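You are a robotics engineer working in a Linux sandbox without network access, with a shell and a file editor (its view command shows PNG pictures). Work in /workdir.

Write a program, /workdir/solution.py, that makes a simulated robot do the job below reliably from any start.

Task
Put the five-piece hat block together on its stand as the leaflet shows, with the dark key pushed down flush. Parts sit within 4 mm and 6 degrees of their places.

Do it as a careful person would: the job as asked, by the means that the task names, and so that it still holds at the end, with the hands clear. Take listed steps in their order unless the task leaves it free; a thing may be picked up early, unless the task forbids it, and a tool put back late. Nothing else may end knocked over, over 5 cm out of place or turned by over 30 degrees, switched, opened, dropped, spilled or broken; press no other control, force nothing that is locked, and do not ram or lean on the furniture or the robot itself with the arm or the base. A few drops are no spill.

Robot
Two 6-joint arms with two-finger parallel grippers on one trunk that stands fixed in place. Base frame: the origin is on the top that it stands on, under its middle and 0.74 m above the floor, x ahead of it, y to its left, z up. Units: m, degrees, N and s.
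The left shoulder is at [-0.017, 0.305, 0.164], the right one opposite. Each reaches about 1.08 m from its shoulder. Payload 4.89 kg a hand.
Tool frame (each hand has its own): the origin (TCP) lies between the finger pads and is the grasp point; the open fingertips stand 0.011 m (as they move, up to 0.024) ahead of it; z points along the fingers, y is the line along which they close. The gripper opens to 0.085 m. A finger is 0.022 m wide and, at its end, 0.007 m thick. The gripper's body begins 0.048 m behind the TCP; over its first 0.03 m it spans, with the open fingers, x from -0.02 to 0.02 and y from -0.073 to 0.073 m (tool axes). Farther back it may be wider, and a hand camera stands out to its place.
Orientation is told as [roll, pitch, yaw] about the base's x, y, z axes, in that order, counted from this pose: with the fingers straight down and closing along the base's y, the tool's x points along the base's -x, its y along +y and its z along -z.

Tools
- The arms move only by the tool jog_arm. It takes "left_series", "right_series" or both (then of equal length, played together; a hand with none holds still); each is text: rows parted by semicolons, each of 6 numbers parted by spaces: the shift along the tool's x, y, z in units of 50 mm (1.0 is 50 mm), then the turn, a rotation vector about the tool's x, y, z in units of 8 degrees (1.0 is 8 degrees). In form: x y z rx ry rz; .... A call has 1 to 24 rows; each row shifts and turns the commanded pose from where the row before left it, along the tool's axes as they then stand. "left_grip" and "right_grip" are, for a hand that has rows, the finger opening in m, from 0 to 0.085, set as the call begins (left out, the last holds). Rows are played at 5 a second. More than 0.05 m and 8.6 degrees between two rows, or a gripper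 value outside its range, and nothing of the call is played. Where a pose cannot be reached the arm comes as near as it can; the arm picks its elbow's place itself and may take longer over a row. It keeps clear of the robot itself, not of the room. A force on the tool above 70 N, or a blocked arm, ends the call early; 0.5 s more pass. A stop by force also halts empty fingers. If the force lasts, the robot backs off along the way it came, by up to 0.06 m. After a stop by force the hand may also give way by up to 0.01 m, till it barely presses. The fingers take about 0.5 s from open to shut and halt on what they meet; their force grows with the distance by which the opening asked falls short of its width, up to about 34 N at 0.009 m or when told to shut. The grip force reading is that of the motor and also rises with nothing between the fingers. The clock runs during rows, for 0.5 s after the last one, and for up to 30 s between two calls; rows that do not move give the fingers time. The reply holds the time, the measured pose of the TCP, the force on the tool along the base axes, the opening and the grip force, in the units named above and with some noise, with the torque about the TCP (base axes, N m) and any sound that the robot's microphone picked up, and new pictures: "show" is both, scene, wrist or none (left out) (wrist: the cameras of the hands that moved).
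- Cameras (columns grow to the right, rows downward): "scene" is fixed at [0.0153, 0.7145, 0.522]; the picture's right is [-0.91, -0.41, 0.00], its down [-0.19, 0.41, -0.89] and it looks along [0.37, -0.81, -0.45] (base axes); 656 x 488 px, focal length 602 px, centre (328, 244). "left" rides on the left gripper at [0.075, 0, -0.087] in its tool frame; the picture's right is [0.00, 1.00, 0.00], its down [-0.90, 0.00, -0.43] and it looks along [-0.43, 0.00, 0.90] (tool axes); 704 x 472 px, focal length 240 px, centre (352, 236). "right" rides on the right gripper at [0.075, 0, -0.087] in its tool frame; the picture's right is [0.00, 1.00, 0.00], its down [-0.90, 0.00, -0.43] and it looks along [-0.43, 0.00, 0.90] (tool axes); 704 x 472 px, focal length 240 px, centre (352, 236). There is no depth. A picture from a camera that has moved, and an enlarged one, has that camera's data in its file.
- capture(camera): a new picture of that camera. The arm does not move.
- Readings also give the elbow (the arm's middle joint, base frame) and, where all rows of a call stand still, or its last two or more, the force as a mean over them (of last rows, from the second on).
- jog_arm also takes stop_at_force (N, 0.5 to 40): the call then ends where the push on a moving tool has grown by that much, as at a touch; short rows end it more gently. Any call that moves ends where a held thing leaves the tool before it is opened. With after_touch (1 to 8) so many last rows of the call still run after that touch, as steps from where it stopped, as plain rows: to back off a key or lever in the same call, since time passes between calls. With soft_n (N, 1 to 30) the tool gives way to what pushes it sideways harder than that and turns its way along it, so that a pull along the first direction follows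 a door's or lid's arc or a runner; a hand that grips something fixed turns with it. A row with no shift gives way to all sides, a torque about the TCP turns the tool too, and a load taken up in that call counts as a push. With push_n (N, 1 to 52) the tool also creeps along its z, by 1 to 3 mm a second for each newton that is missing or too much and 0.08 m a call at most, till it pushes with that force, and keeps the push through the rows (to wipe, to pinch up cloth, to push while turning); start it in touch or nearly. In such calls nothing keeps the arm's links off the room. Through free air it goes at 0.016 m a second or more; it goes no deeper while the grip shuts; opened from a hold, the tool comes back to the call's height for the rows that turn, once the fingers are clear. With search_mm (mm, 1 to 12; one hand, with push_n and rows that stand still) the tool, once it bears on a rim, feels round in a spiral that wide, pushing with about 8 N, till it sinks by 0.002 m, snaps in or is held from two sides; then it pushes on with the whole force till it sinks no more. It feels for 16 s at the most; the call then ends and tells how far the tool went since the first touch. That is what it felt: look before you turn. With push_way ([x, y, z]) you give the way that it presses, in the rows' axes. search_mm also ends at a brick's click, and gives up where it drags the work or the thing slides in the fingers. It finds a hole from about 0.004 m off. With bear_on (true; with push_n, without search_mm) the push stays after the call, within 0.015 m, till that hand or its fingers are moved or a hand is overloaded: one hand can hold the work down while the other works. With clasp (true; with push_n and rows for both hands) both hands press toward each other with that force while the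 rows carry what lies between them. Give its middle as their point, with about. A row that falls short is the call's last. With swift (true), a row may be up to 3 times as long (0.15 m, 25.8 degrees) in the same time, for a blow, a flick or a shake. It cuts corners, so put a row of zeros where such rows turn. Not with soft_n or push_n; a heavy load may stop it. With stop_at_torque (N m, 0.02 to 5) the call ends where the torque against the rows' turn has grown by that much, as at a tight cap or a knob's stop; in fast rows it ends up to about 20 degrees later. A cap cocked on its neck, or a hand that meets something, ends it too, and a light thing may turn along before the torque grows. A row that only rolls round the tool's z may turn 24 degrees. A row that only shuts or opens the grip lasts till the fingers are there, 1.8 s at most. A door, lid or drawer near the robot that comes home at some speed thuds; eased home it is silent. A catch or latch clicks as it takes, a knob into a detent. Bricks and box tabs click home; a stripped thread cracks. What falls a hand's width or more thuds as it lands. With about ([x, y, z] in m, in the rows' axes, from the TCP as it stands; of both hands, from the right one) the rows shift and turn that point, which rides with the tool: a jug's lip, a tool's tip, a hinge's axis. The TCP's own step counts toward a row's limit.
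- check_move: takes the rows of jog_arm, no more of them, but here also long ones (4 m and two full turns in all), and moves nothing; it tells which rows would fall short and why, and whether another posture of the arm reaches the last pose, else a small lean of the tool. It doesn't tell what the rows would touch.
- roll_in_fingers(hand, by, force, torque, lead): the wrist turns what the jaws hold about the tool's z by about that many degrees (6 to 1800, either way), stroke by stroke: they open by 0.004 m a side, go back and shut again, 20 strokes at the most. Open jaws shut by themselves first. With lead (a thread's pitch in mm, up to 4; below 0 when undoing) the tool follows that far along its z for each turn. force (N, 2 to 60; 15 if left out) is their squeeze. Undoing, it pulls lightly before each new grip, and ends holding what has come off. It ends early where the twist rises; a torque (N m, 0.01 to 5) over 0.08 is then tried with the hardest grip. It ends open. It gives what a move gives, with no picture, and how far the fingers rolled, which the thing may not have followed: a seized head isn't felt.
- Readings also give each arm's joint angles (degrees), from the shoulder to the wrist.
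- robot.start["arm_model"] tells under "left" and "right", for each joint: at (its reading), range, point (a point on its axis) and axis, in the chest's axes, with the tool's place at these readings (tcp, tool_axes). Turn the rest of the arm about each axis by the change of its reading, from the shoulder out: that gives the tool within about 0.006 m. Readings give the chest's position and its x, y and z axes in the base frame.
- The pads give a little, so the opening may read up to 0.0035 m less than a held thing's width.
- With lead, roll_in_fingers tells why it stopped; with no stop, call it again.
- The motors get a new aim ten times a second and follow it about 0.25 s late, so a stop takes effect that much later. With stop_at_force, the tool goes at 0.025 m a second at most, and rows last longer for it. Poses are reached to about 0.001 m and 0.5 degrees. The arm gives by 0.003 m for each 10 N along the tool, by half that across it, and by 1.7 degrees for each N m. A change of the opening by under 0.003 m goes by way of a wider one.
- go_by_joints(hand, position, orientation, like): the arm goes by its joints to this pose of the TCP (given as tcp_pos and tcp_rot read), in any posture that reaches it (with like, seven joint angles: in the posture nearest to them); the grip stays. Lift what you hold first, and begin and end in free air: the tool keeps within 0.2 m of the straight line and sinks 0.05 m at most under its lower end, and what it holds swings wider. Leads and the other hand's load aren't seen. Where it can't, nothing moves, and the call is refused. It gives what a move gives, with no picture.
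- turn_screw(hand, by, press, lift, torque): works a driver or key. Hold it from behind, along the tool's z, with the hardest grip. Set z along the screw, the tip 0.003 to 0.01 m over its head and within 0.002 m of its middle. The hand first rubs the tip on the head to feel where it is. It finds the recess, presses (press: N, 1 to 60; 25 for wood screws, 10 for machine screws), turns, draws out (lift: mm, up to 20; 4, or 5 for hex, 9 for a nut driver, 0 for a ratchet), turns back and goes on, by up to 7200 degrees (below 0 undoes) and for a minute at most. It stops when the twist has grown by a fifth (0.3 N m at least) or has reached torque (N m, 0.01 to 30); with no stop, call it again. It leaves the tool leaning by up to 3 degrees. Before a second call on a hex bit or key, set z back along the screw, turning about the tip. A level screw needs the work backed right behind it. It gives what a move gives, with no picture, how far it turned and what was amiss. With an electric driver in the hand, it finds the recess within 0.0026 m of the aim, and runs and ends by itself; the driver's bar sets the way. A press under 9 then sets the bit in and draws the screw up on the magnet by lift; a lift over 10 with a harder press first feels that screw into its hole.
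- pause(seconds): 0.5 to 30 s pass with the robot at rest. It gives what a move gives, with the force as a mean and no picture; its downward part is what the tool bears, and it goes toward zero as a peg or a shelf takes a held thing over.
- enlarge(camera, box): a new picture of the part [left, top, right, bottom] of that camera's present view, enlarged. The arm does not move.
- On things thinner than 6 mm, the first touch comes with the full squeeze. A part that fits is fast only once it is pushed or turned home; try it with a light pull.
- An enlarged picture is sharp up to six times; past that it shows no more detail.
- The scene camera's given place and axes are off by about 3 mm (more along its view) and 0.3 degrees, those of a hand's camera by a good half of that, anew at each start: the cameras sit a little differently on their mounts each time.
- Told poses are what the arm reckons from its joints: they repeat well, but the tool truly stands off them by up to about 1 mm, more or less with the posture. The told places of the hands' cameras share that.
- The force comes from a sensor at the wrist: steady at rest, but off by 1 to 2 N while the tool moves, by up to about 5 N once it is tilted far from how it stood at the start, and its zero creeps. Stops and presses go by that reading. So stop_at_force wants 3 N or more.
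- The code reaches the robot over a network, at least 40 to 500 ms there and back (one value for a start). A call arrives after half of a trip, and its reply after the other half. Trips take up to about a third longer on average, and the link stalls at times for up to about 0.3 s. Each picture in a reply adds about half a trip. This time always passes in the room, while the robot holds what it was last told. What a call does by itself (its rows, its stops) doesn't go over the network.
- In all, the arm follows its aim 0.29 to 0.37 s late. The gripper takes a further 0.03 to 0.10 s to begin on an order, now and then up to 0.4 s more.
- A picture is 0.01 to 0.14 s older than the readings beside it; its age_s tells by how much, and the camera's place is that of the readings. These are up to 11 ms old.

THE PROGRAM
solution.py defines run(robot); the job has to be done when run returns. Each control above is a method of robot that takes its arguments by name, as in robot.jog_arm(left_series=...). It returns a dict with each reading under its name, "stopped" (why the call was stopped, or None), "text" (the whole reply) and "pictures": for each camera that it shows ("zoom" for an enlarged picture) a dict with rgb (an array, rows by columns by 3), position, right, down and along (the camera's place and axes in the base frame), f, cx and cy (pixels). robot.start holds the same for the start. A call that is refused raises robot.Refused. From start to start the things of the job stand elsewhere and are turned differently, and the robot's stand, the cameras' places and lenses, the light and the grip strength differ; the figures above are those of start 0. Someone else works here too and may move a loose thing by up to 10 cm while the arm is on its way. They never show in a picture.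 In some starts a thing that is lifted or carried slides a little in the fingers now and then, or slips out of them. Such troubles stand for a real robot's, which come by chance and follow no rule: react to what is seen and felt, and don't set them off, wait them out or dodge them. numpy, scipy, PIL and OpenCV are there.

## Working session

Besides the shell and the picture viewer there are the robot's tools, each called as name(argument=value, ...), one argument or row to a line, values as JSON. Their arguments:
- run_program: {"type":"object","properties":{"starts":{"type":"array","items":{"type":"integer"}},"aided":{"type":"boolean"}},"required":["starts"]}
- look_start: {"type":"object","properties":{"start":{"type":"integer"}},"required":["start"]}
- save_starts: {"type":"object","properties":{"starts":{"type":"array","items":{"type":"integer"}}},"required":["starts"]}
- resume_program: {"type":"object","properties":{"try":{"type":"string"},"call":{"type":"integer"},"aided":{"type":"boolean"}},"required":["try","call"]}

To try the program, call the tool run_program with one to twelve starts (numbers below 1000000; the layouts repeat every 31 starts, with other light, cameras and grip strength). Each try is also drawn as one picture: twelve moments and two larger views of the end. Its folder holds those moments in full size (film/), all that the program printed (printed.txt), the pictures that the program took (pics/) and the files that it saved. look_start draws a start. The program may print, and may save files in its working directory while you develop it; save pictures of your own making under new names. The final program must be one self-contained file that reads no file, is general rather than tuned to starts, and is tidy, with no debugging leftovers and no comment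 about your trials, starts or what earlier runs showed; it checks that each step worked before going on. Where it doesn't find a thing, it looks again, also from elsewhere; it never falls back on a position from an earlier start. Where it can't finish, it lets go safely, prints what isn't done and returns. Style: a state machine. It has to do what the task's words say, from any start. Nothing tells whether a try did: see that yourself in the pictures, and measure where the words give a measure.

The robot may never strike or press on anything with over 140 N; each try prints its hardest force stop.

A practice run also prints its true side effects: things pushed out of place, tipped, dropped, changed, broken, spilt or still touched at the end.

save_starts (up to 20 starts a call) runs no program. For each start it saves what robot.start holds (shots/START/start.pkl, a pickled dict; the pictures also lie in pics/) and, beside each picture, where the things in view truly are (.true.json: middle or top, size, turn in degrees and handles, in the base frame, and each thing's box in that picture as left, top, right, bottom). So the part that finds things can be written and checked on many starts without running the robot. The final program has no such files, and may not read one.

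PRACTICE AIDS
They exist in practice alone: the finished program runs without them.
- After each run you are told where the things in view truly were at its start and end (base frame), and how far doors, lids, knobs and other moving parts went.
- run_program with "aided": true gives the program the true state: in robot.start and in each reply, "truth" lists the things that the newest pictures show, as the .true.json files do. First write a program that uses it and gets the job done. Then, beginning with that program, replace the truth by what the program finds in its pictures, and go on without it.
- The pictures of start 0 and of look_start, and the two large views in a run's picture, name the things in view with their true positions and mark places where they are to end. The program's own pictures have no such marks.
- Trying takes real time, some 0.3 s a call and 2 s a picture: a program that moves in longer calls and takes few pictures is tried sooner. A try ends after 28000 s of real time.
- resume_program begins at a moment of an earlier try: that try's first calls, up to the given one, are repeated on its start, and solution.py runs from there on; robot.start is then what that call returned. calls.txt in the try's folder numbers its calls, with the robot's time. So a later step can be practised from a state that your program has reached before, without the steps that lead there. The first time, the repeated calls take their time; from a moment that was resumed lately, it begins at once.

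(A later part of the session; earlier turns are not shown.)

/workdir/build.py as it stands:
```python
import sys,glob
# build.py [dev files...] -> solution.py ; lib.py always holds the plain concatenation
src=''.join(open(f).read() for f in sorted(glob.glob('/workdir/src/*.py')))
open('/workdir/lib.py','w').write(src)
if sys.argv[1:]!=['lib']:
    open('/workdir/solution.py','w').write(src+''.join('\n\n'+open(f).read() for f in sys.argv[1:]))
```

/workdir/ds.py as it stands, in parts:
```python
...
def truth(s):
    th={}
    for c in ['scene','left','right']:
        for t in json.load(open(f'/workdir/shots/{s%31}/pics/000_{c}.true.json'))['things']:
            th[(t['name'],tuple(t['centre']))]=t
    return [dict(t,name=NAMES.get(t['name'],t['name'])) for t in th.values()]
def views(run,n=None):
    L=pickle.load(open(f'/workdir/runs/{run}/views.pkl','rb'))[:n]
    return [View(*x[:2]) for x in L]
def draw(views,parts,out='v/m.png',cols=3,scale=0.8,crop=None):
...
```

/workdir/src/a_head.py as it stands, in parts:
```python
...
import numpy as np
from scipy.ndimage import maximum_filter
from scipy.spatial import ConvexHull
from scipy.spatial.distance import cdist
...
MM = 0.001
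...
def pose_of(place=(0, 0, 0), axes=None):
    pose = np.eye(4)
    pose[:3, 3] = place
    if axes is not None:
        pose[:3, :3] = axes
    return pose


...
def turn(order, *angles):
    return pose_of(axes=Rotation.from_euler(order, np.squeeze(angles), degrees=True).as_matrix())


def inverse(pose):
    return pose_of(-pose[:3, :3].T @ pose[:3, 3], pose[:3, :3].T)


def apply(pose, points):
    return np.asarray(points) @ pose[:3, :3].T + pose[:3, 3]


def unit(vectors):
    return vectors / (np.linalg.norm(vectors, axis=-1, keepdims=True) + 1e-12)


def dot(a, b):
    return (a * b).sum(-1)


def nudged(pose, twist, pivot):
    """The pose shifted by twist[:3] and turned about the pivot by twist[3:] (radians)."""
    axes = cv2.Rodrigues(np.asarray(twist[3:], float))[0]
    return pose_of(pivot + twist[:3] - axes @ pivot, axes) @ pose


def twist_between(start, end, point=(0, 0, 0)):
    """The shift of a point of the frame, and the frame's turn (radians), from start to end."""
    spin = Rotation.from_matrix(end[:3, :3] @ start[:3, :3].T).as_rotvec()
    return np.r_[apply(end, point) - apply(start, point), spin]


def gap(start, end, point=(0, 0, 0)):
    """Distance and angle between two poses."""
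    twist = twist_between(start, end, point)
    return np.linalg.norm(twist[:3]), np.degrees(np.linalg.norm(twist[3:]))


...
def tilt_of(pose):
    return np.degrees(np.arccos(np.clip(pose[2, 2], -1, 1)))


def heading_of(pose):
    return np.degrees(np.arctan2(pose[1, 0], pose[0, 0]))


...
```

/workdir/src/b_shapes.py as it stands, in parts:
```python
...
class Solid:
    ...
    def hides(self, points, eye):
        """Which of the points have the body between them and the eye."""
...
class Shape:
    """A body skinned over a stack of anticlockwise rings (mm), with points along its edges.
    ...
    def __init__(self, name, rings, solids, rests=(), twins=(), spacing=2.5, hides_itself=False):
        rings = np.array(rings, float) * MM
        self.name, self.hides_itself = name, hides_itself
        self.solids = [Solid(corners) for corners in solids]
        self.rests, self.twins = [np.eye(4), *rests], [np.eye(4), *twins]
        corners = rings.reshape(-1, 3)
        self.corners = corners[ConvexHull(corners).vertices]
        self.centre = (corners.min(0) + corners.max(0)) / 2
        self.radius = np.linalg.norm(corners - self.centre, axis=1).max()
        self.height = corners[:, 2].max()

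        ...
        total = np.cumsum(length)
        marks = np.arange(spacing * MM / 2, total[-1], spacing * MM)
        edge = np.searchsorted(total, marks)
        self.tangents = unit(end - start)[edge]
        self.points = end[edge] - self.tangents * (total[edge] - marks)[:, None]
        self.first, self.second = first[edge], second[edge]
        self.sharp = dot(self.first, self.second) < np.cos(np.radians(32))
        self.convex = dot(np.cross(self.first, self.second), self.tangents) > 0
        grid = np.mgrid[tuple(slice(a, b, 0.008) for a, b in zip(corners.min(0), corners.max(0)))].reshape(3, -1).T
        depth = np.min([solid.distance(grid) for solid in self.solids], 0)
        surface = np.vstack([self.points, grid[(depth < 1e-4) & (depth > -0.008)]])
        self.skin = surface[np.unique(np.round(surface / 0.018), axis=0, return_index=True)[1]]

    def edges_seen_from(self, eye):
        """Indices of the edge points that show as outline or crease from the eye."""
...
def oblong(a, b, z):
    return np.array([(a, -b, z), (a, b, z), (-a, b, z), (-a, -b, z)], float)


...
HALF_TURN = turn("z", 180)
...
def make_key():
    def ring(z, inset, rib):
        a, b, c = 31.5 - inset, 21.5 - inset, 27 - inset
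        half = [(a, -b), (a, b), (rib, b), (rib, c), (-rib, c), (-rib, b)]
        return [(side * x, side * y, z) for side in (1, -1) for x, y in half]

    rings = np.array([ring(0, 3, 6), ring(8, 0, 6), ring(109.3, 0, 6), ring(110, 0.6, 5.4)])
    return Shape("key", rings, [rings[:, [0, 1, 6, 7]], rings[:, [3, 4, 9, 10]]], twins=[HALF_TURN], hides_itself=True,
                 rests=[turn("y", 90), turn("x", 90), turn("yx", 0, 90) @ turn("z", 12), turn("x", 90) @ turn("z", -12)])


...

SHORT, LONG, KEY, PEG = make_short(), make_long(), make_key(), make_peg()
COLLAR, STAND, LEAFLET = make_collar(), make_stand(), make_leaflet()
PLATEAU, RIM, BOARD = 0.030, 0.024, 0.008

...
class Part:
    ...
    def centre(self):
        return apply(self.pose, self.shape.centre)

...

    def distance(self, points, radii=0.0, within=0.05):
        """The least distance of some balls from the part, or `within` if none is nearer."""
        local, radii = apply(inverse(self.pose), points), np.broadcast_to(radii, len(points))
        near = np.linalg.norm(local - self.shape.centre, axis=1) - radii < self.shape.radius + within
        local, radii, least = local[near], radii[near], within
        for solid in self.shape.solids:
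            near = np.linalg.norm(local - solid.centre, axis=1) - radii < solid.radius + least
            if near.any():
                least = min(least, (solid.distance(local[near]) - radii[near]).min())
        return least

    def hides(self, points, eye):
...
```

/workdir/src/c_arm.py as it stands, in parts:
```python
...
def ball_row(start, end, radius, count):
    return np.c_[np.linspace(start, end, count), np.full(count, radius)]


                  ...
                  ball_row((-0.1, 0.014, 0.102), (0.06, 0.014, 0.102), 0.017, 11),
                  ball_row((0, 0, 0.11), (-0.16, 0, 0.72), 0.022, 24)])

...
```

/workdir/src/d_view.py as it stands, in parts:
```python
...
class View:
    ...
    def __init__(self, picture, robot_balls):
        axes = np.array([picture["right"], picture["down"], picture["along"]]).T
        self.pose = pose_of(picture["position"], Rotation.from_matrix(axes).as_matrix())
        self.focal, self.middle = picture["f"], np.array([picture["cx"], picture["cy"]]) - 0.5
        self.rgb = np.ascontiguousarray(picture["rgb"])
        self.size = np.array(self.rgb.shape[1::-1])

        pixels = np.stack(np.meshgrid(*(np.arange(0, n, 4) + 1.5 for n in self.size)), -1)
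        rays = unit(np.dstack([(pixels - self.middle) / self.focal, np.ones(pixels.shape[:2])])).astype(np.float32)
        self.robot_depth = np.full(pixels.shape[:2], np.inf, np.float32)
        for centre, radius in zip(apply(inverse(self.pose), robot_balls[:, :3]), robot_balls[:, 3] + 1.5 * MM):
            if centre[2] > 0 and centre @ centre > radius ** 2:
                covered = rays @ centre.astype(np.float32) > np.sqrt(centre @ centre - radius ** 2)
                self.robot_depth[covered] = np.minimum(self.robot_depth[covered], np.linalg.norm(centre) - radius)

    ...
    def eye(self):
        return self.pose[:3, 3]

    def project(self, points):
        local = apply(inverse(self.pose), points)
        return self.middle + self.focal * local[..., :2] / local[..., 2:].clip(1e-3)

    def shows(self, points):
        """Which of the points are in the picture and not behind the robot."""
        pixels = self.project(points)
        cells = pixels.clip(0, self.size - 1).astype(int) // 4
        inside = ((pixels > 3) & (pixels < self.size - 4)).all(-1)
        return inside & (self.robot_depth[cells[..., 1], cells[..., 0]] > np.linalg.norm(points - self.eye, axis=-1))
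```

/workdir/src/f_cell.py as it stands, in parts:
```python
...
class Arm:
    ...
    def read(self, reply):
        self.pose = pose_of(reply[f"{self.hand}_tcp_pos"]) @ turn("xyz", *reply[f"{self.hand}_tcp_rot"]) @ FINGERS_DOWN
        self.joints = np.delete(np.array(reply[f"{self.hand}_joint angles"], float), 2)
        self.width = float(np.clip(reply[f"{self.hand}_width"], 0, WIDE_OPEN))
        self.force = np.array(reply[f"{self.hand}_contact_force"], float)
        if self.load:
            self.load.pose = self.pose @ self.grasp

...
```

View /workdir/v/m.png

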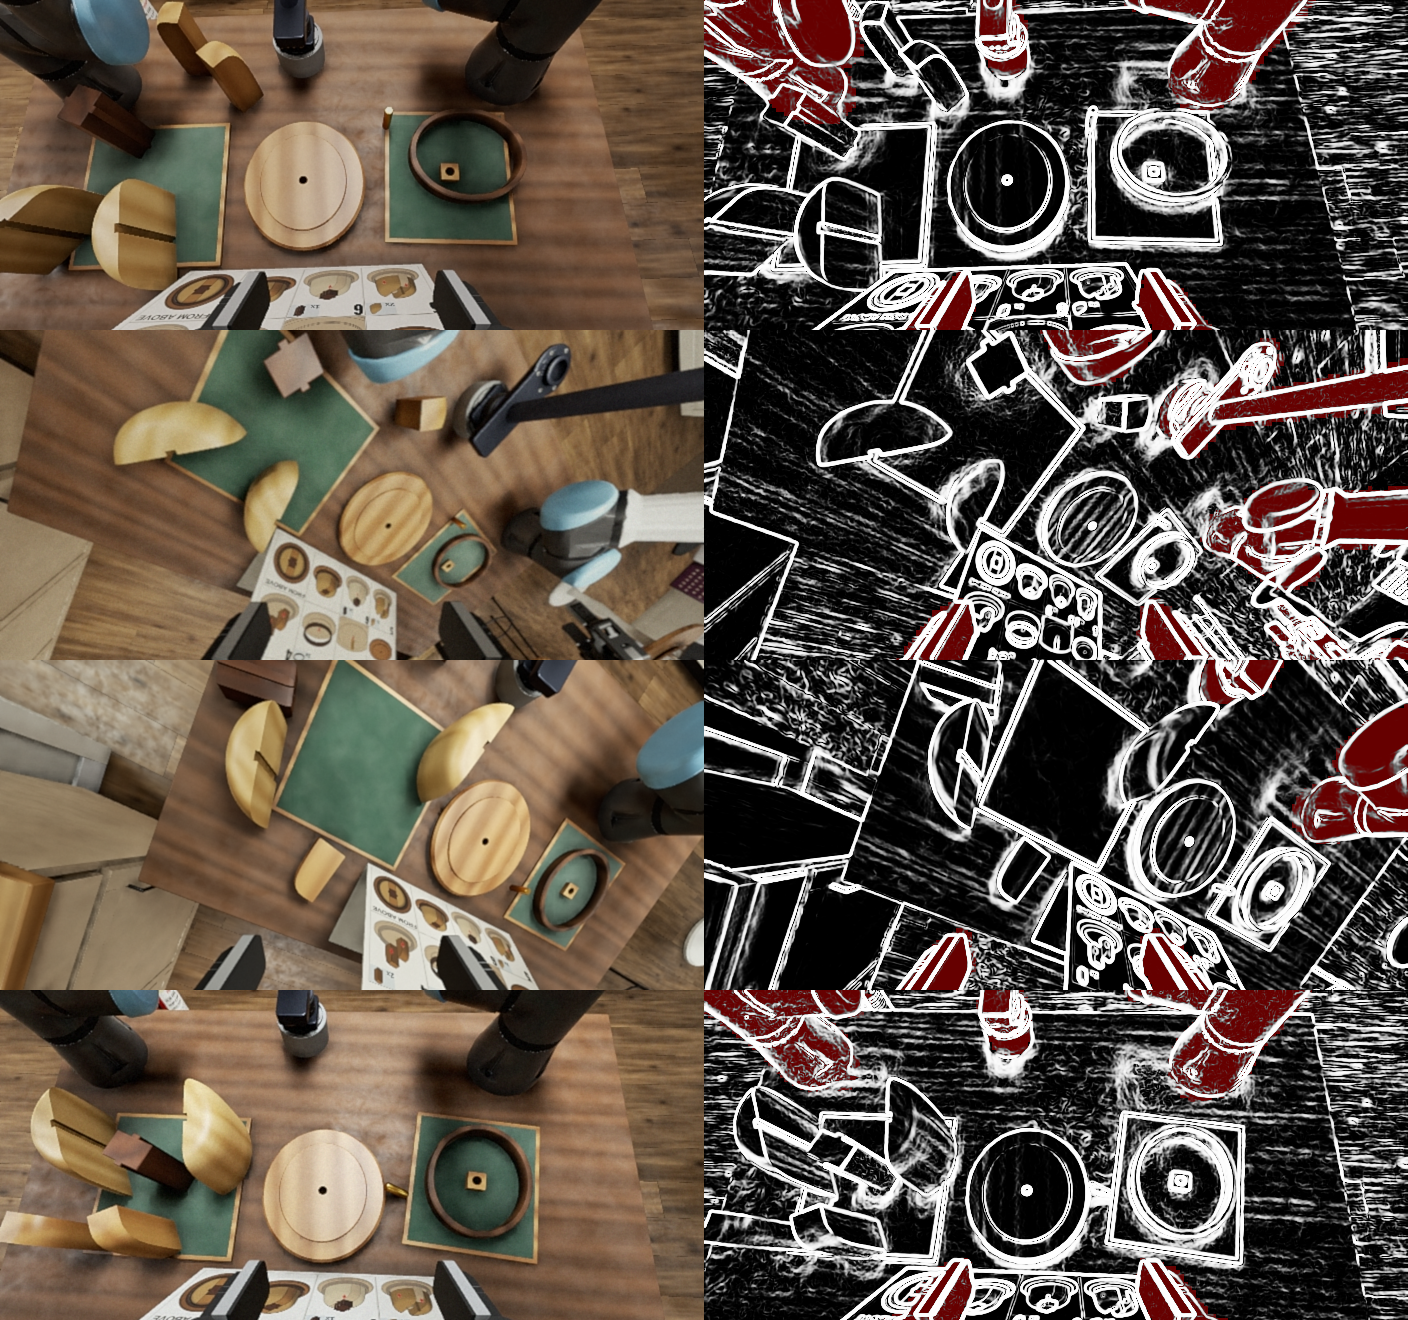

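```bash
cd /workdir && python3 - <<'EOF'
p='/workdir/src/d_view.py'; s=open(p).read()
s=s.replace("""        self.size = np.array(self.rgb.shape[1::-1])

""","""        self.size = np.array(self.rgb.shape[1::-1])

        # Edges as a field of doubled angles, so that their two senses are one.
        root = cv2.GaussianBlur(np.sqrt(self.rgb.astype(np.float32) + 4), (0, 0), 0.7 + self.focal / 3000)
        across, down = cv2.Sobel(root, -1, 1, 0, scale=1 / 8), cv2.Sobel(root, -1, 0, 1, scale=1 / 8)
        self.edges = np.dstack([(across ** 2 - down ** 2).mean(2), (2 * across * down).mean(2)])
        self.edges /= max(0.16, 2.2 * np.median(np.linalg.norm(self.edges, axis=2)) ** 0.5) ** 2

""")
s+='''
    def ridges(self):
        """The edge field thinned to lines and saturated."""
        power = np.linalg.norm(self.edges, axis=2)
        angle = np.arctan2(self.edges[..., 1], self.edges[..., 0]) / 2
        u, v = np.meshgrid(*(np.arange(n, dtype=np.float32) for n in self.size))
        sides = [sample(power, u + k * np.cos(angle), v + k * np.sin(angle)) for k in (1, -1)]
        return self.edges * ((power >= np.maximum(*sides)) * power / (power ** 2 + 2))[..., None]


def sample(image, u, v):
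    return cv2.remap(image, u.astype(np.float32, copy=False), v.astype(np.float32, copy=False), cv2.INTER_LINEAR)
'''
open(p,'w').write(s)
p='/workdir/src/c_arm.py'; s=open(p).read()
s=s.replace("ball_row((0, 0, 0.11), (-0.16, 0, 0.72), 0.022, 24)])","ball_row((0, 0, 0.11), (-0.18, 0, 0.8), 0.022, 27), [(-0.14, 0, 0.93, 0.11)]])")
open(p,'w').write(s)
p='/workdir/src/b_shapes.py'; s=open(p).read()
s=s.replace('''SHORT, LONG, KEY, PEG =''','''def make_board(name, a, b):
    rings = [oblong(a, b, 0), oblong(a, b, 8), oblong(a - 8, b - 8, 8), oblong(a - 8, b - 8, 7.7)]
    return Shape(name, rings, [rings[:2]], twins=[HALF_TURN], spacing=10)


SHORT, LONG, KEY, PEG =''')
s=s.replace('''PLATEAU, RIM, BOARD =''','''PIECE_BOARD, COLLAR_BOARD = make_board("piece board", 145, 140), make_board("collar board", 135, 120)
PLATEAU, RIM, BOARD =''')
s=s.replace('''rests=[turn("y", 90), turn("x", 90), turn("yx", 0, 90) @ turn("z", 12), turn("x", 90) @ turn("z", -12)])''','''rests=[turn("y", 90), turn("x", 90)])''')
open(p,'w').write(s)
EOF
cat > src/e_find.py <<'EOF'


# ---------------------------------------------------------------------------------------------
# Finding and measuring things
# ---------------------------------------------------------------------------------------------

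def visible_edges(part, view, others):
    """Indices of the part's edge points that nothing hides in the view."""
    seen = part.shape.edges_seen_from(apply(inverse(part.pose), view.eye))
    seen = seen[view.shows(apply(part.pose, part.shape.points[seen]))]
    for other in others:
        if other is not part and other.pose is not None and len(seen):
            seen = seen[~other.hides(apply(part.pose, part.shape.points[seen]), view.eye)]
    return seen


def match_edges(part, seen, view, camera, reach):
    """For edge points of the part, the best picture edge across each within about the reach.

    Returns the points, the direction in space in which each is measured, how far the picture edge
    lies that way, the size of a pixel there and a weight from 0 to 1.
    """
    points = apply(part.pose, part.shape.points[seen])
    local = apply(inverse(camera), points)
    tangents = part.shape.tangents[seen] @ (camera[:3, :3].T @ part.pose[:3, :3]).T
    plane = np.cross(local, tangents)
    facing = np.linalg.norm(plane, axis=1) / np.linalg.norm(local, axis=1)
    normals = unit(plane[:, :2])
    pixel = local[:, 2] / view.focal * np.linalg.norm(plane[:, :2], axis=1) / (np.linalg.norm(plane, axis=1) + 1e-12) + 1e-9
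    spread = np.hypot(reach / pixel, 0.5).clip(0, 20)[:, None]
    steps = np.arange(-1, 1.001, 1 / np.ceil(4 * np.median(spread) + 3)) * (2 * np.median(spread) + 1.5)
    u, v = (view.middle + view.focal * local[:, :2] / local[:, 2:]).T[..., None] + normals.T[..., None] * steps
    field = sample(view.edges, u, v)
    power = field[..., 0] * (normals[:, :1] ** 2 - normals[:, 1:] ** 2) + field[..., 1] * 2 * normals[:, :1] * normals[:, 1:]
    aligned = (power / (np.linalg.norm(field, axis=2) + 1e-6)).clip(0)[:, 1:-1]
    before, here, after = power[:, :-2], power[:, 1:-1], power[:, 2:]
    offsets = steps[1:-1] + (steps[1] - steps[0]) * ((after - before) / (2 * (2 * here - before - after) + 1e-6)).clip(-0.5, 0.5)
    weights = ((here >= before) & (here > after)) * aligned ** 2 * here.clip(0) / (here.clip(0) + 1) * np.exp(-0.5 * (offsets / spread) ** 2)
    best = np.arange(len(seen)), weights.argmax(1)
    directions = unit(plane) @ camera[:3, :3].T * np.sign(dot(plane[:, :2], normals))[:, None]
    return points, directions, offsets[best] * pixel, pixel, weights[best], facing


def fit(freedom, views, others=(), reaches=(8, 6, 4, 3, 2, 1.5, 1, 0.7, 0.5)):
    """Move parts till their edges lie on those of the pictures; the cameras may give a little too.

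    freedom maps each part to how far it may be off: (x, y, z in mm, turns about x, y, z), along
    the base's axes or along those given after it. Returns for each part the share of its edges
    that the pictures show and how many metres of edge that is.
    """
    parts, starts = list(freedom), [part.pose for part in freedom]
    scale = np.array([MM] * 3 + [np.radians(1)] * 3)
    priors = []
    for spread, *axes in freedom.values():
        frame = np.kron(np.eye(2), axes[0][:3, :3] if axes else np.eye(3))
        priors.append(frame @ np.diag((scale * spread) ** -2.0) @ frame.T)
    priors += [np.diag((scale * (1.5, 1.5, 1.5, 0.2, 0.2, 0.2)) ** -2.0)] * len(views)
    cameras, seen = [view.pose for view in views], {}
    for step, reach in enumerate(reaches):
        matrix = block_diag(*priors)
        pull = matrix @ np.concatenate([twist_between(part.pose, start, part.shape.centre) for part, start in zip(parts, starts)]
                                       + [twist_between(camera, view.pose) for camera, view in zip(cameras, views)])
        found = np.zeros((len(parts), 2))
        for (i, part), (k, view) in itertools.product(enumerate(parts), enumerate(views)):
            if step % 3 == 0:
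                seen[i, k] = visible_edges(part, view, {*parts, *others})
            if len(seen[i, k]) < 4:
                continue
            points, directions, offsets, pixel, weights, facing = match_edges(part, seen[i, k], view, cameras[k], reach * MM)
            lengths = part.shape.spacing * facing * np.minimum(1, 1.5 * MM / pixel)
            found[i] += lengths @ weights, lengths.sum()
            weights = weights * lengths / 0.008 / ((0.4 * pixel) ** 2 + (0.3 * MM) ** 2 + (0.3 * reach * MM) ** 2)
            rows = np.c_[directions, np.cross(points - part.centre, directions), -directions, np.cross(directions, points - view.eye)]
            slots = np.r_[6 * i + np.arange(6), 6 * (len(parts) + k) + np.arange(6)]
            matrix[np.ix_(slots, slots)] += rows.T @ (rows * weights[:, None])
            pull[slots] += rows.T @ (weights * offsets)
        twists = np.linalg.solve(matrix, pull).reshape(-1, 6)
        for part, twist in zip(parts, twists):
            part.pose = nudged(part.pose, twist, part.centre)
        cameras = [nudged(camera, twist, camera[:3, 3]) for camera, twist in zip(cameras, twists[len(parts):])]
    return {part: (shown / (length + 0.02), shown) for part, (shown, length) in zip(parts, found)}


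class Search:
    """Looks for a shape anywhere in a region, in every way that it can stand or lie."""

    def __init__(self, views, known):
        self.views, self.known, self.random = views, known, np.random.default_rng(0)
        self.ridges, self.masks, self.maps = [], [], {}
        for view in views:
            mask = cv2.resize(np.uint8(np.isinf(view.robot_depth)), view.size, interpolation=cv2.INTER_NEAREST)
            ridges = view.ridges()
            for part in known:
                corners = apply(inverse(view.pose) @ part.pose, part.shape.corners)
                if part.shape.height > 0.04 and corners[:, 2].min() > 0.01:
                    outline = cv2.convexHull(np.int32(view.project(apply(part.pose, part.shape.corners)).clip(-5000, 5000)))
                    cv2.fillConvexPoly(mask, outline, 0)
                    cv2.polylines(mask, [outline], True, 0, 2)
            self.ridges.append(ridges * mask[..., None])
            self.masks.append(mask.astype(np.float32))

    def blurred(self, k, tolerance):
        if (k, tolerance) not in self.maps:
            view = self.views[k]
            sigma = max(0.8, tolerance * view.focal / (1.1 * view.eye[2]))
            field = cv2.GaussianBlur(self.ridges[k], (0, 0), sigma) * sigma * 2.5
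            field /= np.linalg.norm(field, axis=2, keepdims=True).clip(0.8)
            self.maps[k, tolerance] = np.dstack([field * self.masks[k][..., None], self.masks[k]]).astype(np.float32)
        return self.maps[k, tolerance]

    def support(self, shape, turns, places, tolerance, count):
        """For each pose, the share of the shape's edges that have picture edges near them."""
        some = self.random.choice(len(shape.points), count, p=shape.showing / shape.showing.sum(), replace=False)
        points, tangents, first, second = (np.float32(a[some]) for a in (shape.points, shape.tangents, shape.first, shape.second))
        found, shown = np.zeros((2, len(places)))
        for k, view in enumerate(self.views):
            within = np.flatnonzero(view.shows(places + turns @ shape.centre) | (shape.radius > 0.1))
            for batch in np.array_split(within, len(within) // 500 + 1) if len(within) else ():
                eyes = np.float32(np.einsum("nij,ni->nj", turns[batch], view.eye - places[batch]))
                front, back = eyes @ first.T > dot(first, points), eyes @ second.T > dot(second, points)
                seen = (shape.convex[some] & (front != back)) | (shape.sharp[some] & front & back)
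                axes = np.float32(view.pose[:3, :3].T @ turns[batch]).transpose(1, 0, 2)
                x, y, z = axes @ points.T + np.float32(apply(inverse(view.pose), places[batch])).T[..., None]
                dx, dy, dz = axes @ tangents.T
                z = 1 / z.clip(0.02)
                x, y = x * z, y * z
                dx, dy = dx - x * dz, dy - y * dz
                middle = np.float32(view.middle)
                field = sample(self.blurred(k, tolerance), x * float(view.focal) + middle[0], y * float(view.focal) + middle[1])
                along = (field[..., 0] * (dy * dy - dx * dx) - 2 * field[..., 1] * dx * dy) / (dx * dx + dy * dy + 1e-9)
                worth = np.minimum(1, (view.focal * z[:, 0] / 600) ** 2)
                found[batch] += (along * seen).sum(1) * worth
                shown[batch] += (field[..., 2] * seen).sum(1) * worth
        return found / (shown + 0.3 * count)

    def candidates(self, shape, low, high, wanted):
        grid = float(np.clip(shape.radius / 3.5, 0.008, 0.018))
        spots = np.mgrid[low[0]:high[0]:grid, low[1]:high[1]:grid].reshape(2, -1).T
        turns, places = [], []
        for rest in shape.rests:
            corners = apply(rest, shape.corners - shape.centre)
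            twinned = any(abs((rest @ twin @ rest.T)[0, 0] + 1) < 0.01 and (rest @ twin @ rest.T)[2, 2] > 0.99 for twin in shape.twins)
            for heading in np.arange(0, 180 if twinned else 360, 360 if shape is PEG and rest[2, 2] > 0.9 else 20):
                axes = (turn("z", heading) @ rest)[:3, :3]
                turns.append(np.broadcast_to(axes, (len(spots), 3, 3)))
                places.append(np.c_[spots, np.full(len(spots), BOARD / 2 - corners[:, 2].min())] - axes @ shape.centre)
        turns, places = np.concatenate(turns), np.concatenate(places)
        for tolerance, count, keep, brood in ((0.008, 40, 3000, 4), (0.008, 100, 1500, 6), (0.005, 100, 800, 8), (0.005, 120, 400, 10),
                                              (0.003, 140, 300, 10), (0.003, 140, 300, 0)):
            score = self.support(shape, turns, places, tolerance, count)
            centres = places + turns @ shape.centre
            order = np.argsort(-score)[:20 * keep]
            cells = np.round(centres[order, :2] / 0.03) @ (1, 1000)
            sort = np.argsort(cells, kind="stable")
            rank = np.empty(len(order))
            rank[sort] = np.arange(len(order)) - np.searchsorted(cells[sort], cells[sort])
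            order = order[rank < keep / 25][:keep]
            turns, centres, score = turns[order], centres[order], score[order]
            if brood:
                wobble = self.random.normal(size=(brood, len(order), 6)) * (np.arange(brood) > 0)[:, None, None]
                wobble = wobble.reshape(-1, 6) * tolerance * np.r_[0.6, 0.6, 0.3, np.array([0.3, 0.3, 0.7]) / shape.radius]
                turns = Rotation.from_rotvec(wobble[:, 3:]).as_matrix() @ np.tile(turns, (brood, 1, 1))
                centres = np.tile(centres, (brood, 1)) + wobble[:, :3]
            places = centres - turns @ shape.centre
        best = []
        for axes, place, value in zip(turns, places, score):
            part = Part(shape, pose_of(place, axes))
            if all(not part.like(other, 0.015, 25) for other, _ in best):
                best.append((part, value))
                if len(best) == wanted:
                    break
        return best
EOF
python3 - <<'EOF'
p='/workdir/src/b_shapes.py'; s=open(p).read()
s=s.replace("self.name, self.hides_itself = name, hides_itself","self.name, self.spacing, self.hides_itself = name, spacing * MM, hides_itself")
s=s.replace("""        grid = np.mgrid[tuple(""","""        self.showing = np.where(self.sharp, 1, 0.02 + self.convex * np.linalg.norm(self.first - self.second, axis=1))
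        grid = np.mgrid[tuple(""")
s=s.replace("""    def distance(self, points, radii=0.0, within=0.05):""","""    def like(self, other, distance, angle):
        \"\"\"Whether another part of this shape stands in about the same way at about the same place.\"\"\"
        if np.linalg.norm(self.centre - other.centre) > distance:
            return False
        if self.shape is PEG:
            return abs(self.pose[:3, 2] @ other.pose[:3, 2]) > np.cos(np.radians(angle))
        return min(gap(self.pose @ twin, other.pose)[1] for twin in self.shape.twins) < angle

    def distance(self, points, radii=0.0, within=0.05):""")
open(p,'w').write(s)
p='/workdir/src/a_head.py'; s=open(p).read()
s=s.replace("from scipy.ndimage import maximum_filter\n","from scipy.linalg import block_diag\n")
open(p,'w').write(s)
EOF
python3 build.py lib
cat > t1.py <<'EOF'
import sys,time
from ds import *
run=sys.argv[1]; s=int(run.split('start')[1]); V=views(run)[1:]; T=truth(s)
known=[]
for shape,n in ((LEAFLET,1),(STAND,1),(LONG,2),(PIECE_BOARD,1),(COLLAR_BOARD,1),(COLLAR,1),(SHORT,2),(KEY,1),(PEG,1)):
    t=time.time(); S=Search(V,known); C=S.candidates(shape,(-0.04,-0.58),(0.72,0.52),6); t1=time.time()-t
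    print(shape.name,len(shape.points),'%.1fs'%t1)
    res=[]
    for p,val in C:
        t=time.time(); q=fit({p:((20,20,10,10,10,20),)},V,known)[p]
        e=min([(np.linalg.norm(p.centre[:2]-t_['centre'][:2])*1000) for t_ in T if t_['name']==shape.name] or [-1])
        print('   %.2f -> %.2f %.2f  c'%(val,*q),(p.centre*1000).round(),'tilt %.0f head %.0f low %.1f  err %.1f  %.2fs'%(tilt_of(p.pose),heading_of(p.pose),p.lowest*1000,e,time.time()-t))
        res.append((q[0],p))
    res.sort(key=lambda r:-r[0]); got=[]
    for q,p in res:
        if len(got)<n and all(np.linalg.norm(p.centre-o.centre)>0.04 for o in got): got.append(p)
    known+=got
draw(V[:6],known,cols=3,scale=0.9)
EOF
python3 t1.py 008_start14
```

```text
leaflet 363 1.9s
   0.71 -> 0.71 5.41  c [532. 103. 134.] tilt 0 head -0 low 2.9  err 19.5  0.05s
   0.54 -> 0.42 1.05  c [-35. 216. 132.] tilt 3 head -1 low 2.5  err 596.7  0.03s
   0.52 -> 0.43 3.00  c [532. 210. 134.] tilt 1 head -0 low 0.6  err 108.3  0.04s
   0.52 -> 0.48 3.42  c [533. 136. 134.] tilt 1 head -0 low 0.7  err 37.7  0.04s
   0.50 -> 0.44 3.52  c [532.  70. 134.] tilt 0 head -0 low 2.6  err 38.6  0.05s
   0.48 -> 0.39 0.94  c [-66. 296. 117.] tilt 2 head 3 low -19.7  err 646.0  0.03s
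stand 1389 1.4s
   0.77 -> 0.51 10.50  c [302.  98.  16.] tilt 0 head -1 low 1.1  err 1.9  0.15s
   0.48 -> 0.22 3.49  c [293. 381.  17.] tilt 3 head -9 low -4.0  err 281.7  0.13s
   0.41 -> 0.18 2.71  c [300. 415.  -5.] tilt 4 head 12 low -29.7  err 316.2  0.12s
   0.41 -> 0.18 3.80  c [285.  91.  13.] tilt 2 head 64 low -6.8  err 17.6  0.16s
   0.40 -> 0.19 2.88  c [287. 415.   9.] tilt 7 head 171 low -19.5  err 316.5  0.13s
   0.39 -> 0.19 3.07  c [310. 390.  15.] tilt 2 head 27 low -3.7  err 291.0  0.14s
long piece 2169 3.2s
   0.59 -> 0.60 3.32  c [203. -76.  65.] tilt 1 head 171 low 9.8  err 0.8  0.09s
   0.56 -> 0.65 3.88  c [ 398. -367.   63.] tilt 6 head -169 low 4.8  err 0.4  0.09s
   0.40 -> 0.65 3.89  c [ 398. -367.   63.] tilt 6 head -169 low 4.9  err 0.4  0.09s
   0.37 -> 0.20 0.85  c [306. 390.  36.] tilt 86 head -3 low 1.9  err 476.9  0.07s
   0.37 -> 0.23 0.93  c [280. 396.  23.] tilt 85 head 11 low -11.7  err 478.1  0.07s
   0.36 -> 0.24 1.53  c [329. 329.  31.] tilt 87 head 179 low -5.5  err 424.0  0.09s
piece board 447 1.8s
   0.84 -> 0.74 13.01  c [ 300. -185.    4.] tilt 1 head -0 low -3.2  err 0.4  0.08s
   0.50 -> 0.55 9.83  c [ 302. -176.   17.] tilt 0 head -0 low 11.2  err 9.3  0.08s
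   0.49 -> 0.43 6.12  c [ 298. -224.    3.] tilt 1 head -0 low -2.3  err 39.0  0.08s
   0.46 -> 0.64 11.16  c [ 305. -182.   13.] tilt 1 head -0 low 4.6  err 5.7  0.08s
   0.45 -> 0.43 6.40  c [279. 419.  -9.] tilt 1 head -1 low -16.5  err 604.3  0.07s
   0.43 -> 0.37 5.59  c [ 299. -252.    5.] tilt 1 head -0 low -1.0  err 67.2  0.08s
collar board 399 1.7s
   0.76 -> 0.62 9.18  c [290. 393.   3.] tilt 0 head -1 low -1.4  err 1.0  0.07s
   0.50 -> 0.56 9.32  c [ 324. -179.   20.] tilt 1 head 90 low 11.8  err 571.8  0.08s
   0.48 -> 0.39 5.16  c [253. 395.   2.] tilt 0 head -1 low -3.3  err 36.7  0.08s
   0.48 -> 0.55 8.80  c [ 301. -196.   31.] tilt 1 head -0 low 25.5  err 587.8  0.08s
   0.47 -> 0.46 7.04  c [291. 385.   6.] tilt 1 head -1 low -0.7  err 7.2  0.07s
   0.46 -> 0.46 7.56  c [ 304. -161.   31.] tilt 6 head -0 low 13.3  err 553.6  0.08s
collar 1621 1.5s
   0.74 -> 0.51 7.76  c [290. 393.  19.] tilt 1 head 1 low 5.3  err 1.4  0.11s
   0.57 -> 0.29 3.79  c [295. 402.  15.] tilt 6 head 149 low -7.5  err 11.1  0.10s
   0.57 -> 0.32 3.85  c [286. 402.   8.] tilt 1 head -6 low -5.9  err 10.9  0.10s
   0.51 -> 0.26 4.62  c [293. 376.  28.] tilt 3 head 19 low 10.0  err 15.8  0.12s
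   0.46 -> 0.21 2.63  c [312. 396.  14.] tilt 4 head 17 low -3.9  err 22.1  0.10s
   0.45 -> 0.22 3.00  c [312. 401.  17.] tilt 3 head 49 low -0.8  err 23.4  0.10s
short piece 619 3.0s
   0.56 -> 0.65 1.79  c [ 511. -204.   25.] tilt 90 head -100 low 3.1  err 1.1  0.08s
   0.51 -> 0.61 1.16  c [  41. -174.   56.] tilt 1 head 93 low 0.7  err 0.9  0.07s
   0.50 -> 0.23 0.30  c [ 376. -341.   33.] tilt 87 head 66 low -2.5  err 192.9  0.07s
   0.50 -> 0.36 1.06  c [ 273. -410.   30.] tilt 85 head -165 low 2.7  err 315.7  0.08s
   0.48 -> 0.32 0.40  c [ 389. -347.   34.] tilt 77 head 41 low -12.5  err 188.2  0.07s
   0.48 -> 0.27 0.40  c [ 404. -346.   37.] tilt 84 head 57 low -2.8  err 178.4  0.07s
key 887 2.1s
   0.51 -> 0.32 1.11  c [ 381. -344.   25.] tilt 91 head -95 low -9.7  err 126.2  0.12s
   0.49 -> 0.26 0.80  c [ 396. -345.   24.] tilt 98 head -136 low -17.3  err 138.9  0.10s
   0.48 -> 0.29 1.06  c [ 363. -343.   30.] tilt 98 head -136 low -10.9  err 111.6  0.11s
   0.40 -> 0.13 0.74  c [139. 315.  46.] tilt 90 head 169 low 12.7  err 736.5  0.12s
   0.40 -> 0.26 1.05  c [ 347. -344.   30.] tilt 95 head -126 low -9.1  err 98.2  0.12s
   0.39 -> 0.13 0.73  c [137. 303.  44.] tilt 94 head -148 low 6.5  err 725.4  0.12s
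peg 778 3.1s
   0.37 -> 0.27 0.09  c [ 468. -208.   16.] tilt 77 head 24 low 3.6  err 471.5  0.07s
   0.35 -> 0.00 0.00  c [226. -88.   6.] tilt 76 head 127 low -6.6  err 359.2  0.05s
   0.31 -> 0.25 0.10  c [ 469. -174.   10.] tilt 61 head -13 low -7.7  err 439.8  0.07s
   0.31 -> 0.36 0.06  c [ 187. -103.    3.] tilt 88 head 79 low -6.0  err 387.5  0.05s
   0.30 -> 0.37 0.04  c [497. 300.  20.] tilt 94 head 38 low 10.6  err 155.8  0.03s
   0.28 -> 0.41 0.15  c [ 470. -225.   -2.] tilt 87 head 45 low -10.8  err 489.3  0.06s
```

```bash
cd /workdir && python3 - <<'EOF'
p='/workdir/src/e_find.py'; s=open(p).read()
s=s.replace("""                    cv2.polylines(mask, [outline], True, 0, 2)
""","""                    cv2.polylines(mask, [outline], True, 0, 2)
                seen = visible_edges(part, view, ())
                ends = part.shape.points[seen, None] + part.shape.tangents[seen, None] * part.shape.spacing * np.array([[-0.6], [0.6]])
                claimed = cv2.polylines(np.zeros_like(mask), np.int32(view.project(apply(part.pose, ends)).round()), False, 1, 4)
                ridges[claimed > 0] *= 0.2
""")
s=s.replace("""        some = self.random.choice(len(shape.points), count, p=shape.showing / shape.showing.sum(), replace=False)
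""","""        some = np.searchsorted(np.cumsum(shape.showing), (np.arange(count) + self.random.random(count)) / count * shape.showing.sum())
""")
s=s.replace("""                worth = np.minimum(1, (view.focal * z[:, 0] / 600) ** 2)
""","""                worth = np.minimum(1, (view.focal * z[:, 0] / 600) ** 2) / seen.sum(1).clip(4)
""")
s=s.replace("return found / (shown + 0.3 * count)","return found / (shown + 1)")
open(p,'w').write(s)
p='/workdir/src/b_shapes.py'; s=open(p).read()
s=s.replace("""        self.showing = np.where(self.sharp, 1, 0.02 + self.convex * np.linalg.norm(self.first - self.second, axis=1))
""","""        # Edges that run close together look like one, so each counts for less.
        close = (cdist(self.points, self.points) < 4.5 * MM) & (np.abs(self.tangents @ self.tangents.T) > 0.9) & self.sharp
        self.showing = np.where(self.sharp, 1 / (close.sum(1) * spacing / 9).clip(1), self.convex * 1.0)
""")
open(p,'w').write(s)
EOF
python3 build.py lib; sed -i 's/for shape,n in (/for shape,n in (/; s/,6); t1/,4); t1/' t1.py; python3 t1.py 008_start14 | tail -22;  python3 t1.py 008_start4 | tail -22
```

```text
   0.42 -> 0.38 5.06  c [252. 395.   2.] tilt 0 head -1 low -3.1  err 38.1  0.06s
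   0.41 -> 0.37 5.25  c [328. 393.   3.] tilt 1 head -1 low -2.4  err 38.3  0.06s
collar 1621 1.5s
   0.66 -> 0.50 7.09  c [290. 393.  19.] tilt 1 head 0 low 5.4  err 1.4  0.11s
   0.55 -> 0.45 5.47  c [290. 392.  20.] tilt 0 head 177 low 7.9  err 0.3  0.09s
   0.51 -> 0.30 3.60  c [286. 404.   8.] tilt 2 head 3 low -7.9  err 12.4  0.09s
   0.39 -> 0.20 3.58  c [312. 390.  29.] tilt 4 head 18 low 9.6  err 21.8  0.12s
short piece 619 2.7s
   0.52 -> 0.65 1.79  c [ 511. -204.   25.] tilt 90 head -100 low 3.1  err 1.1  0.07s
   0.49 -> 0.61 1.16  c [  41. -174.   56.] tilt 1 head 93 low 0.7  err 0.9  0.07s
   0.40 -> 0.36 1.06  c [ 273. -410.   30.] tilt 85 head -165 low 2.7  err 315.7  0.08s
   0.36 -> 0.31 0.92  c [ 277. -409.   30.] tilt 85 head 17 low 2.1  err 312.1  0.08s
key 887 1.9s
   0.41 -> 0.49 2.38  c [ 272. -410.   27.] tilt 89 head 14 low -0.5  err 1.3  0.11s
   0.39 -> 0.41 2.20  c [ 273. -411.   27.] tilt 93 head -165 low -3.1  err 1.9  0.12s
   0.29 -> 0.23 0.73  c [ 700. -264.   29.] tilt 90 head 6 low -4.5  err 450.8  0.08s
   0.29 -> 0.24 1.11  c [ 650. -576.   72.] tilt 1 head 85 low 16.9  err 412.1  0.10s
peg 778 2.7s
   0.50 -> 0.55 0.66  c [351. 250.  24.] tilt 1 head -2 low -0.5  err 1.7  0.07s
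   0.35 -> 0.32 0.29  c [ 689. -575.   23.] tilt 1 head -45 low -0.7  err 891.0  0.05s
   0.33 -> 0.25 0.11  c [141. -37.   9.] tilt 91 head 46 low 0.1  err 354.2  0.04s
   0.29 -> 0.40 0.08  c [685. -17.  10.] tilt 92 head -168 low 1.7  err 428.1  0.02s
   0.32 -> 0.34 1.77  c [545. 269.  -3.] tilt 1 head -3 low -9.8  err -1.0  0.04s
   0.30 -> 0.22 2.64  c [282. 331.   1.] tilt 4 head -3 low -14.5  err -1.0  0.05s
collar 1621 1.4s
   0.54 -> 0.43 4.05  c [251. 315.  18.] tilt 0 head 82 low 5.5  err 1.6  0.09s
   0.30 -> 0.25 2.57  c [256. 296.  21.] tilt 4 head 99 low 0.9  err 20.4  0.09s
   0.29 -> 0.19 2.09  c [234. 307.  19.] tilt 5 head -4 low -1.4  err 20.3  0.08s
   0.29 -> 0.23 1.71  c [249. 332.   6.] tilt 2 head 92 low -9.9  err 16.1  0.08s
short piece 619 2.3s
   0.54 -> 0.55 1.88  c [  91. -117.   53.] tilt 1 head 136 low -2.2  err 1.7  0.07s
   0.46 -> 0.56 1.11  c [   8. -220.   53.] tilt 1 head -100 low -2.4  err 5.0  0.05s
   0.41 -> 0.30 0.92  c [ 192. -324.   65.] tilt 3 head 157 low 8.1  err 209.7  0.07s
   0.40 -> 0.34 0.99  c [ 194. -326.   62.] tilt 2 head -23 low 5.4  err 212.5  0.07s
key 887 1.6s
   0.37 -> 0.44 2.49  c [ 194. -325.   61.] tilt 1 head 157 low 5.9  err 1.8  0.11s
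   0.29 -> 0.25 0.52  c [ 722. -126.   30.] tilt 98 head 111 low -9.8  err 563.1  0.05s
   0.28 -> 0.22 0.31  c [719. -14.  20.] tilt 92 head -127 low -14.4  err 608.4  0.05s
   0.27 -> 0.22 0.42  c [723. -90.  31.] tilt 89 head 168 low -2.4  err 577.3  0.05s
peg 778 2.4s
   0.29 -> 0.14 0.08  c [ 46. 323.   5.] tilt 110 head -66 low -10.3  err 202.4  0.05s
   0.28 -> 0.14 0.14  c [ 66. -22.  18.] tilt 80 head 60 low 6.6  err 222.8  0.06s
   0.26 -> 0.00 0.00  c [474. -66.  10.] tilt 110 head 64 low -5.3  err 378.4  0.02s
   0.24 -> 0.00 0.00  c [478. -85.  10.] tilt 106 head 99 low -3.4  err 393.3  0.02s
```

```bash
cd /workdir && cat > m11.py <<'EOF'
from ds import *
rows=[]
for run in sorted(glob.glob('runs/008_*')):
    run=os.path.basename(run); s=int(run.split('start')[1]); V=views(run)
    c=np.array([t['centre'] for t in truth(s) if t['name']=='peg'][0]); r=[]
    for v in V:
        u=v.project(c[None])[0]
        im=cv2.resize(cv2.getRectSubPix(v.rgb[:,:,::-1].copy(),(40,40),tuple(np.clip(u,0,700).astype(float))),(160,160),interpolation=cv2.INTER_CUBIC)
        r.append(im if v.shows(c[None])[0] else im*0)
    r=np.hstack(r); f=r.astype(np.float32); y=(f[...,1]-f[...,0])/(f[...,1]+15)
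    rows+= [r,np.dstack([np.uint8(((y-0.2)*500).clip(0,255))]*3)]
cv2.imwrite('v/m.png',np.vstack(rows))
EOF
python3 m11.py
```

```text
(no output)
```

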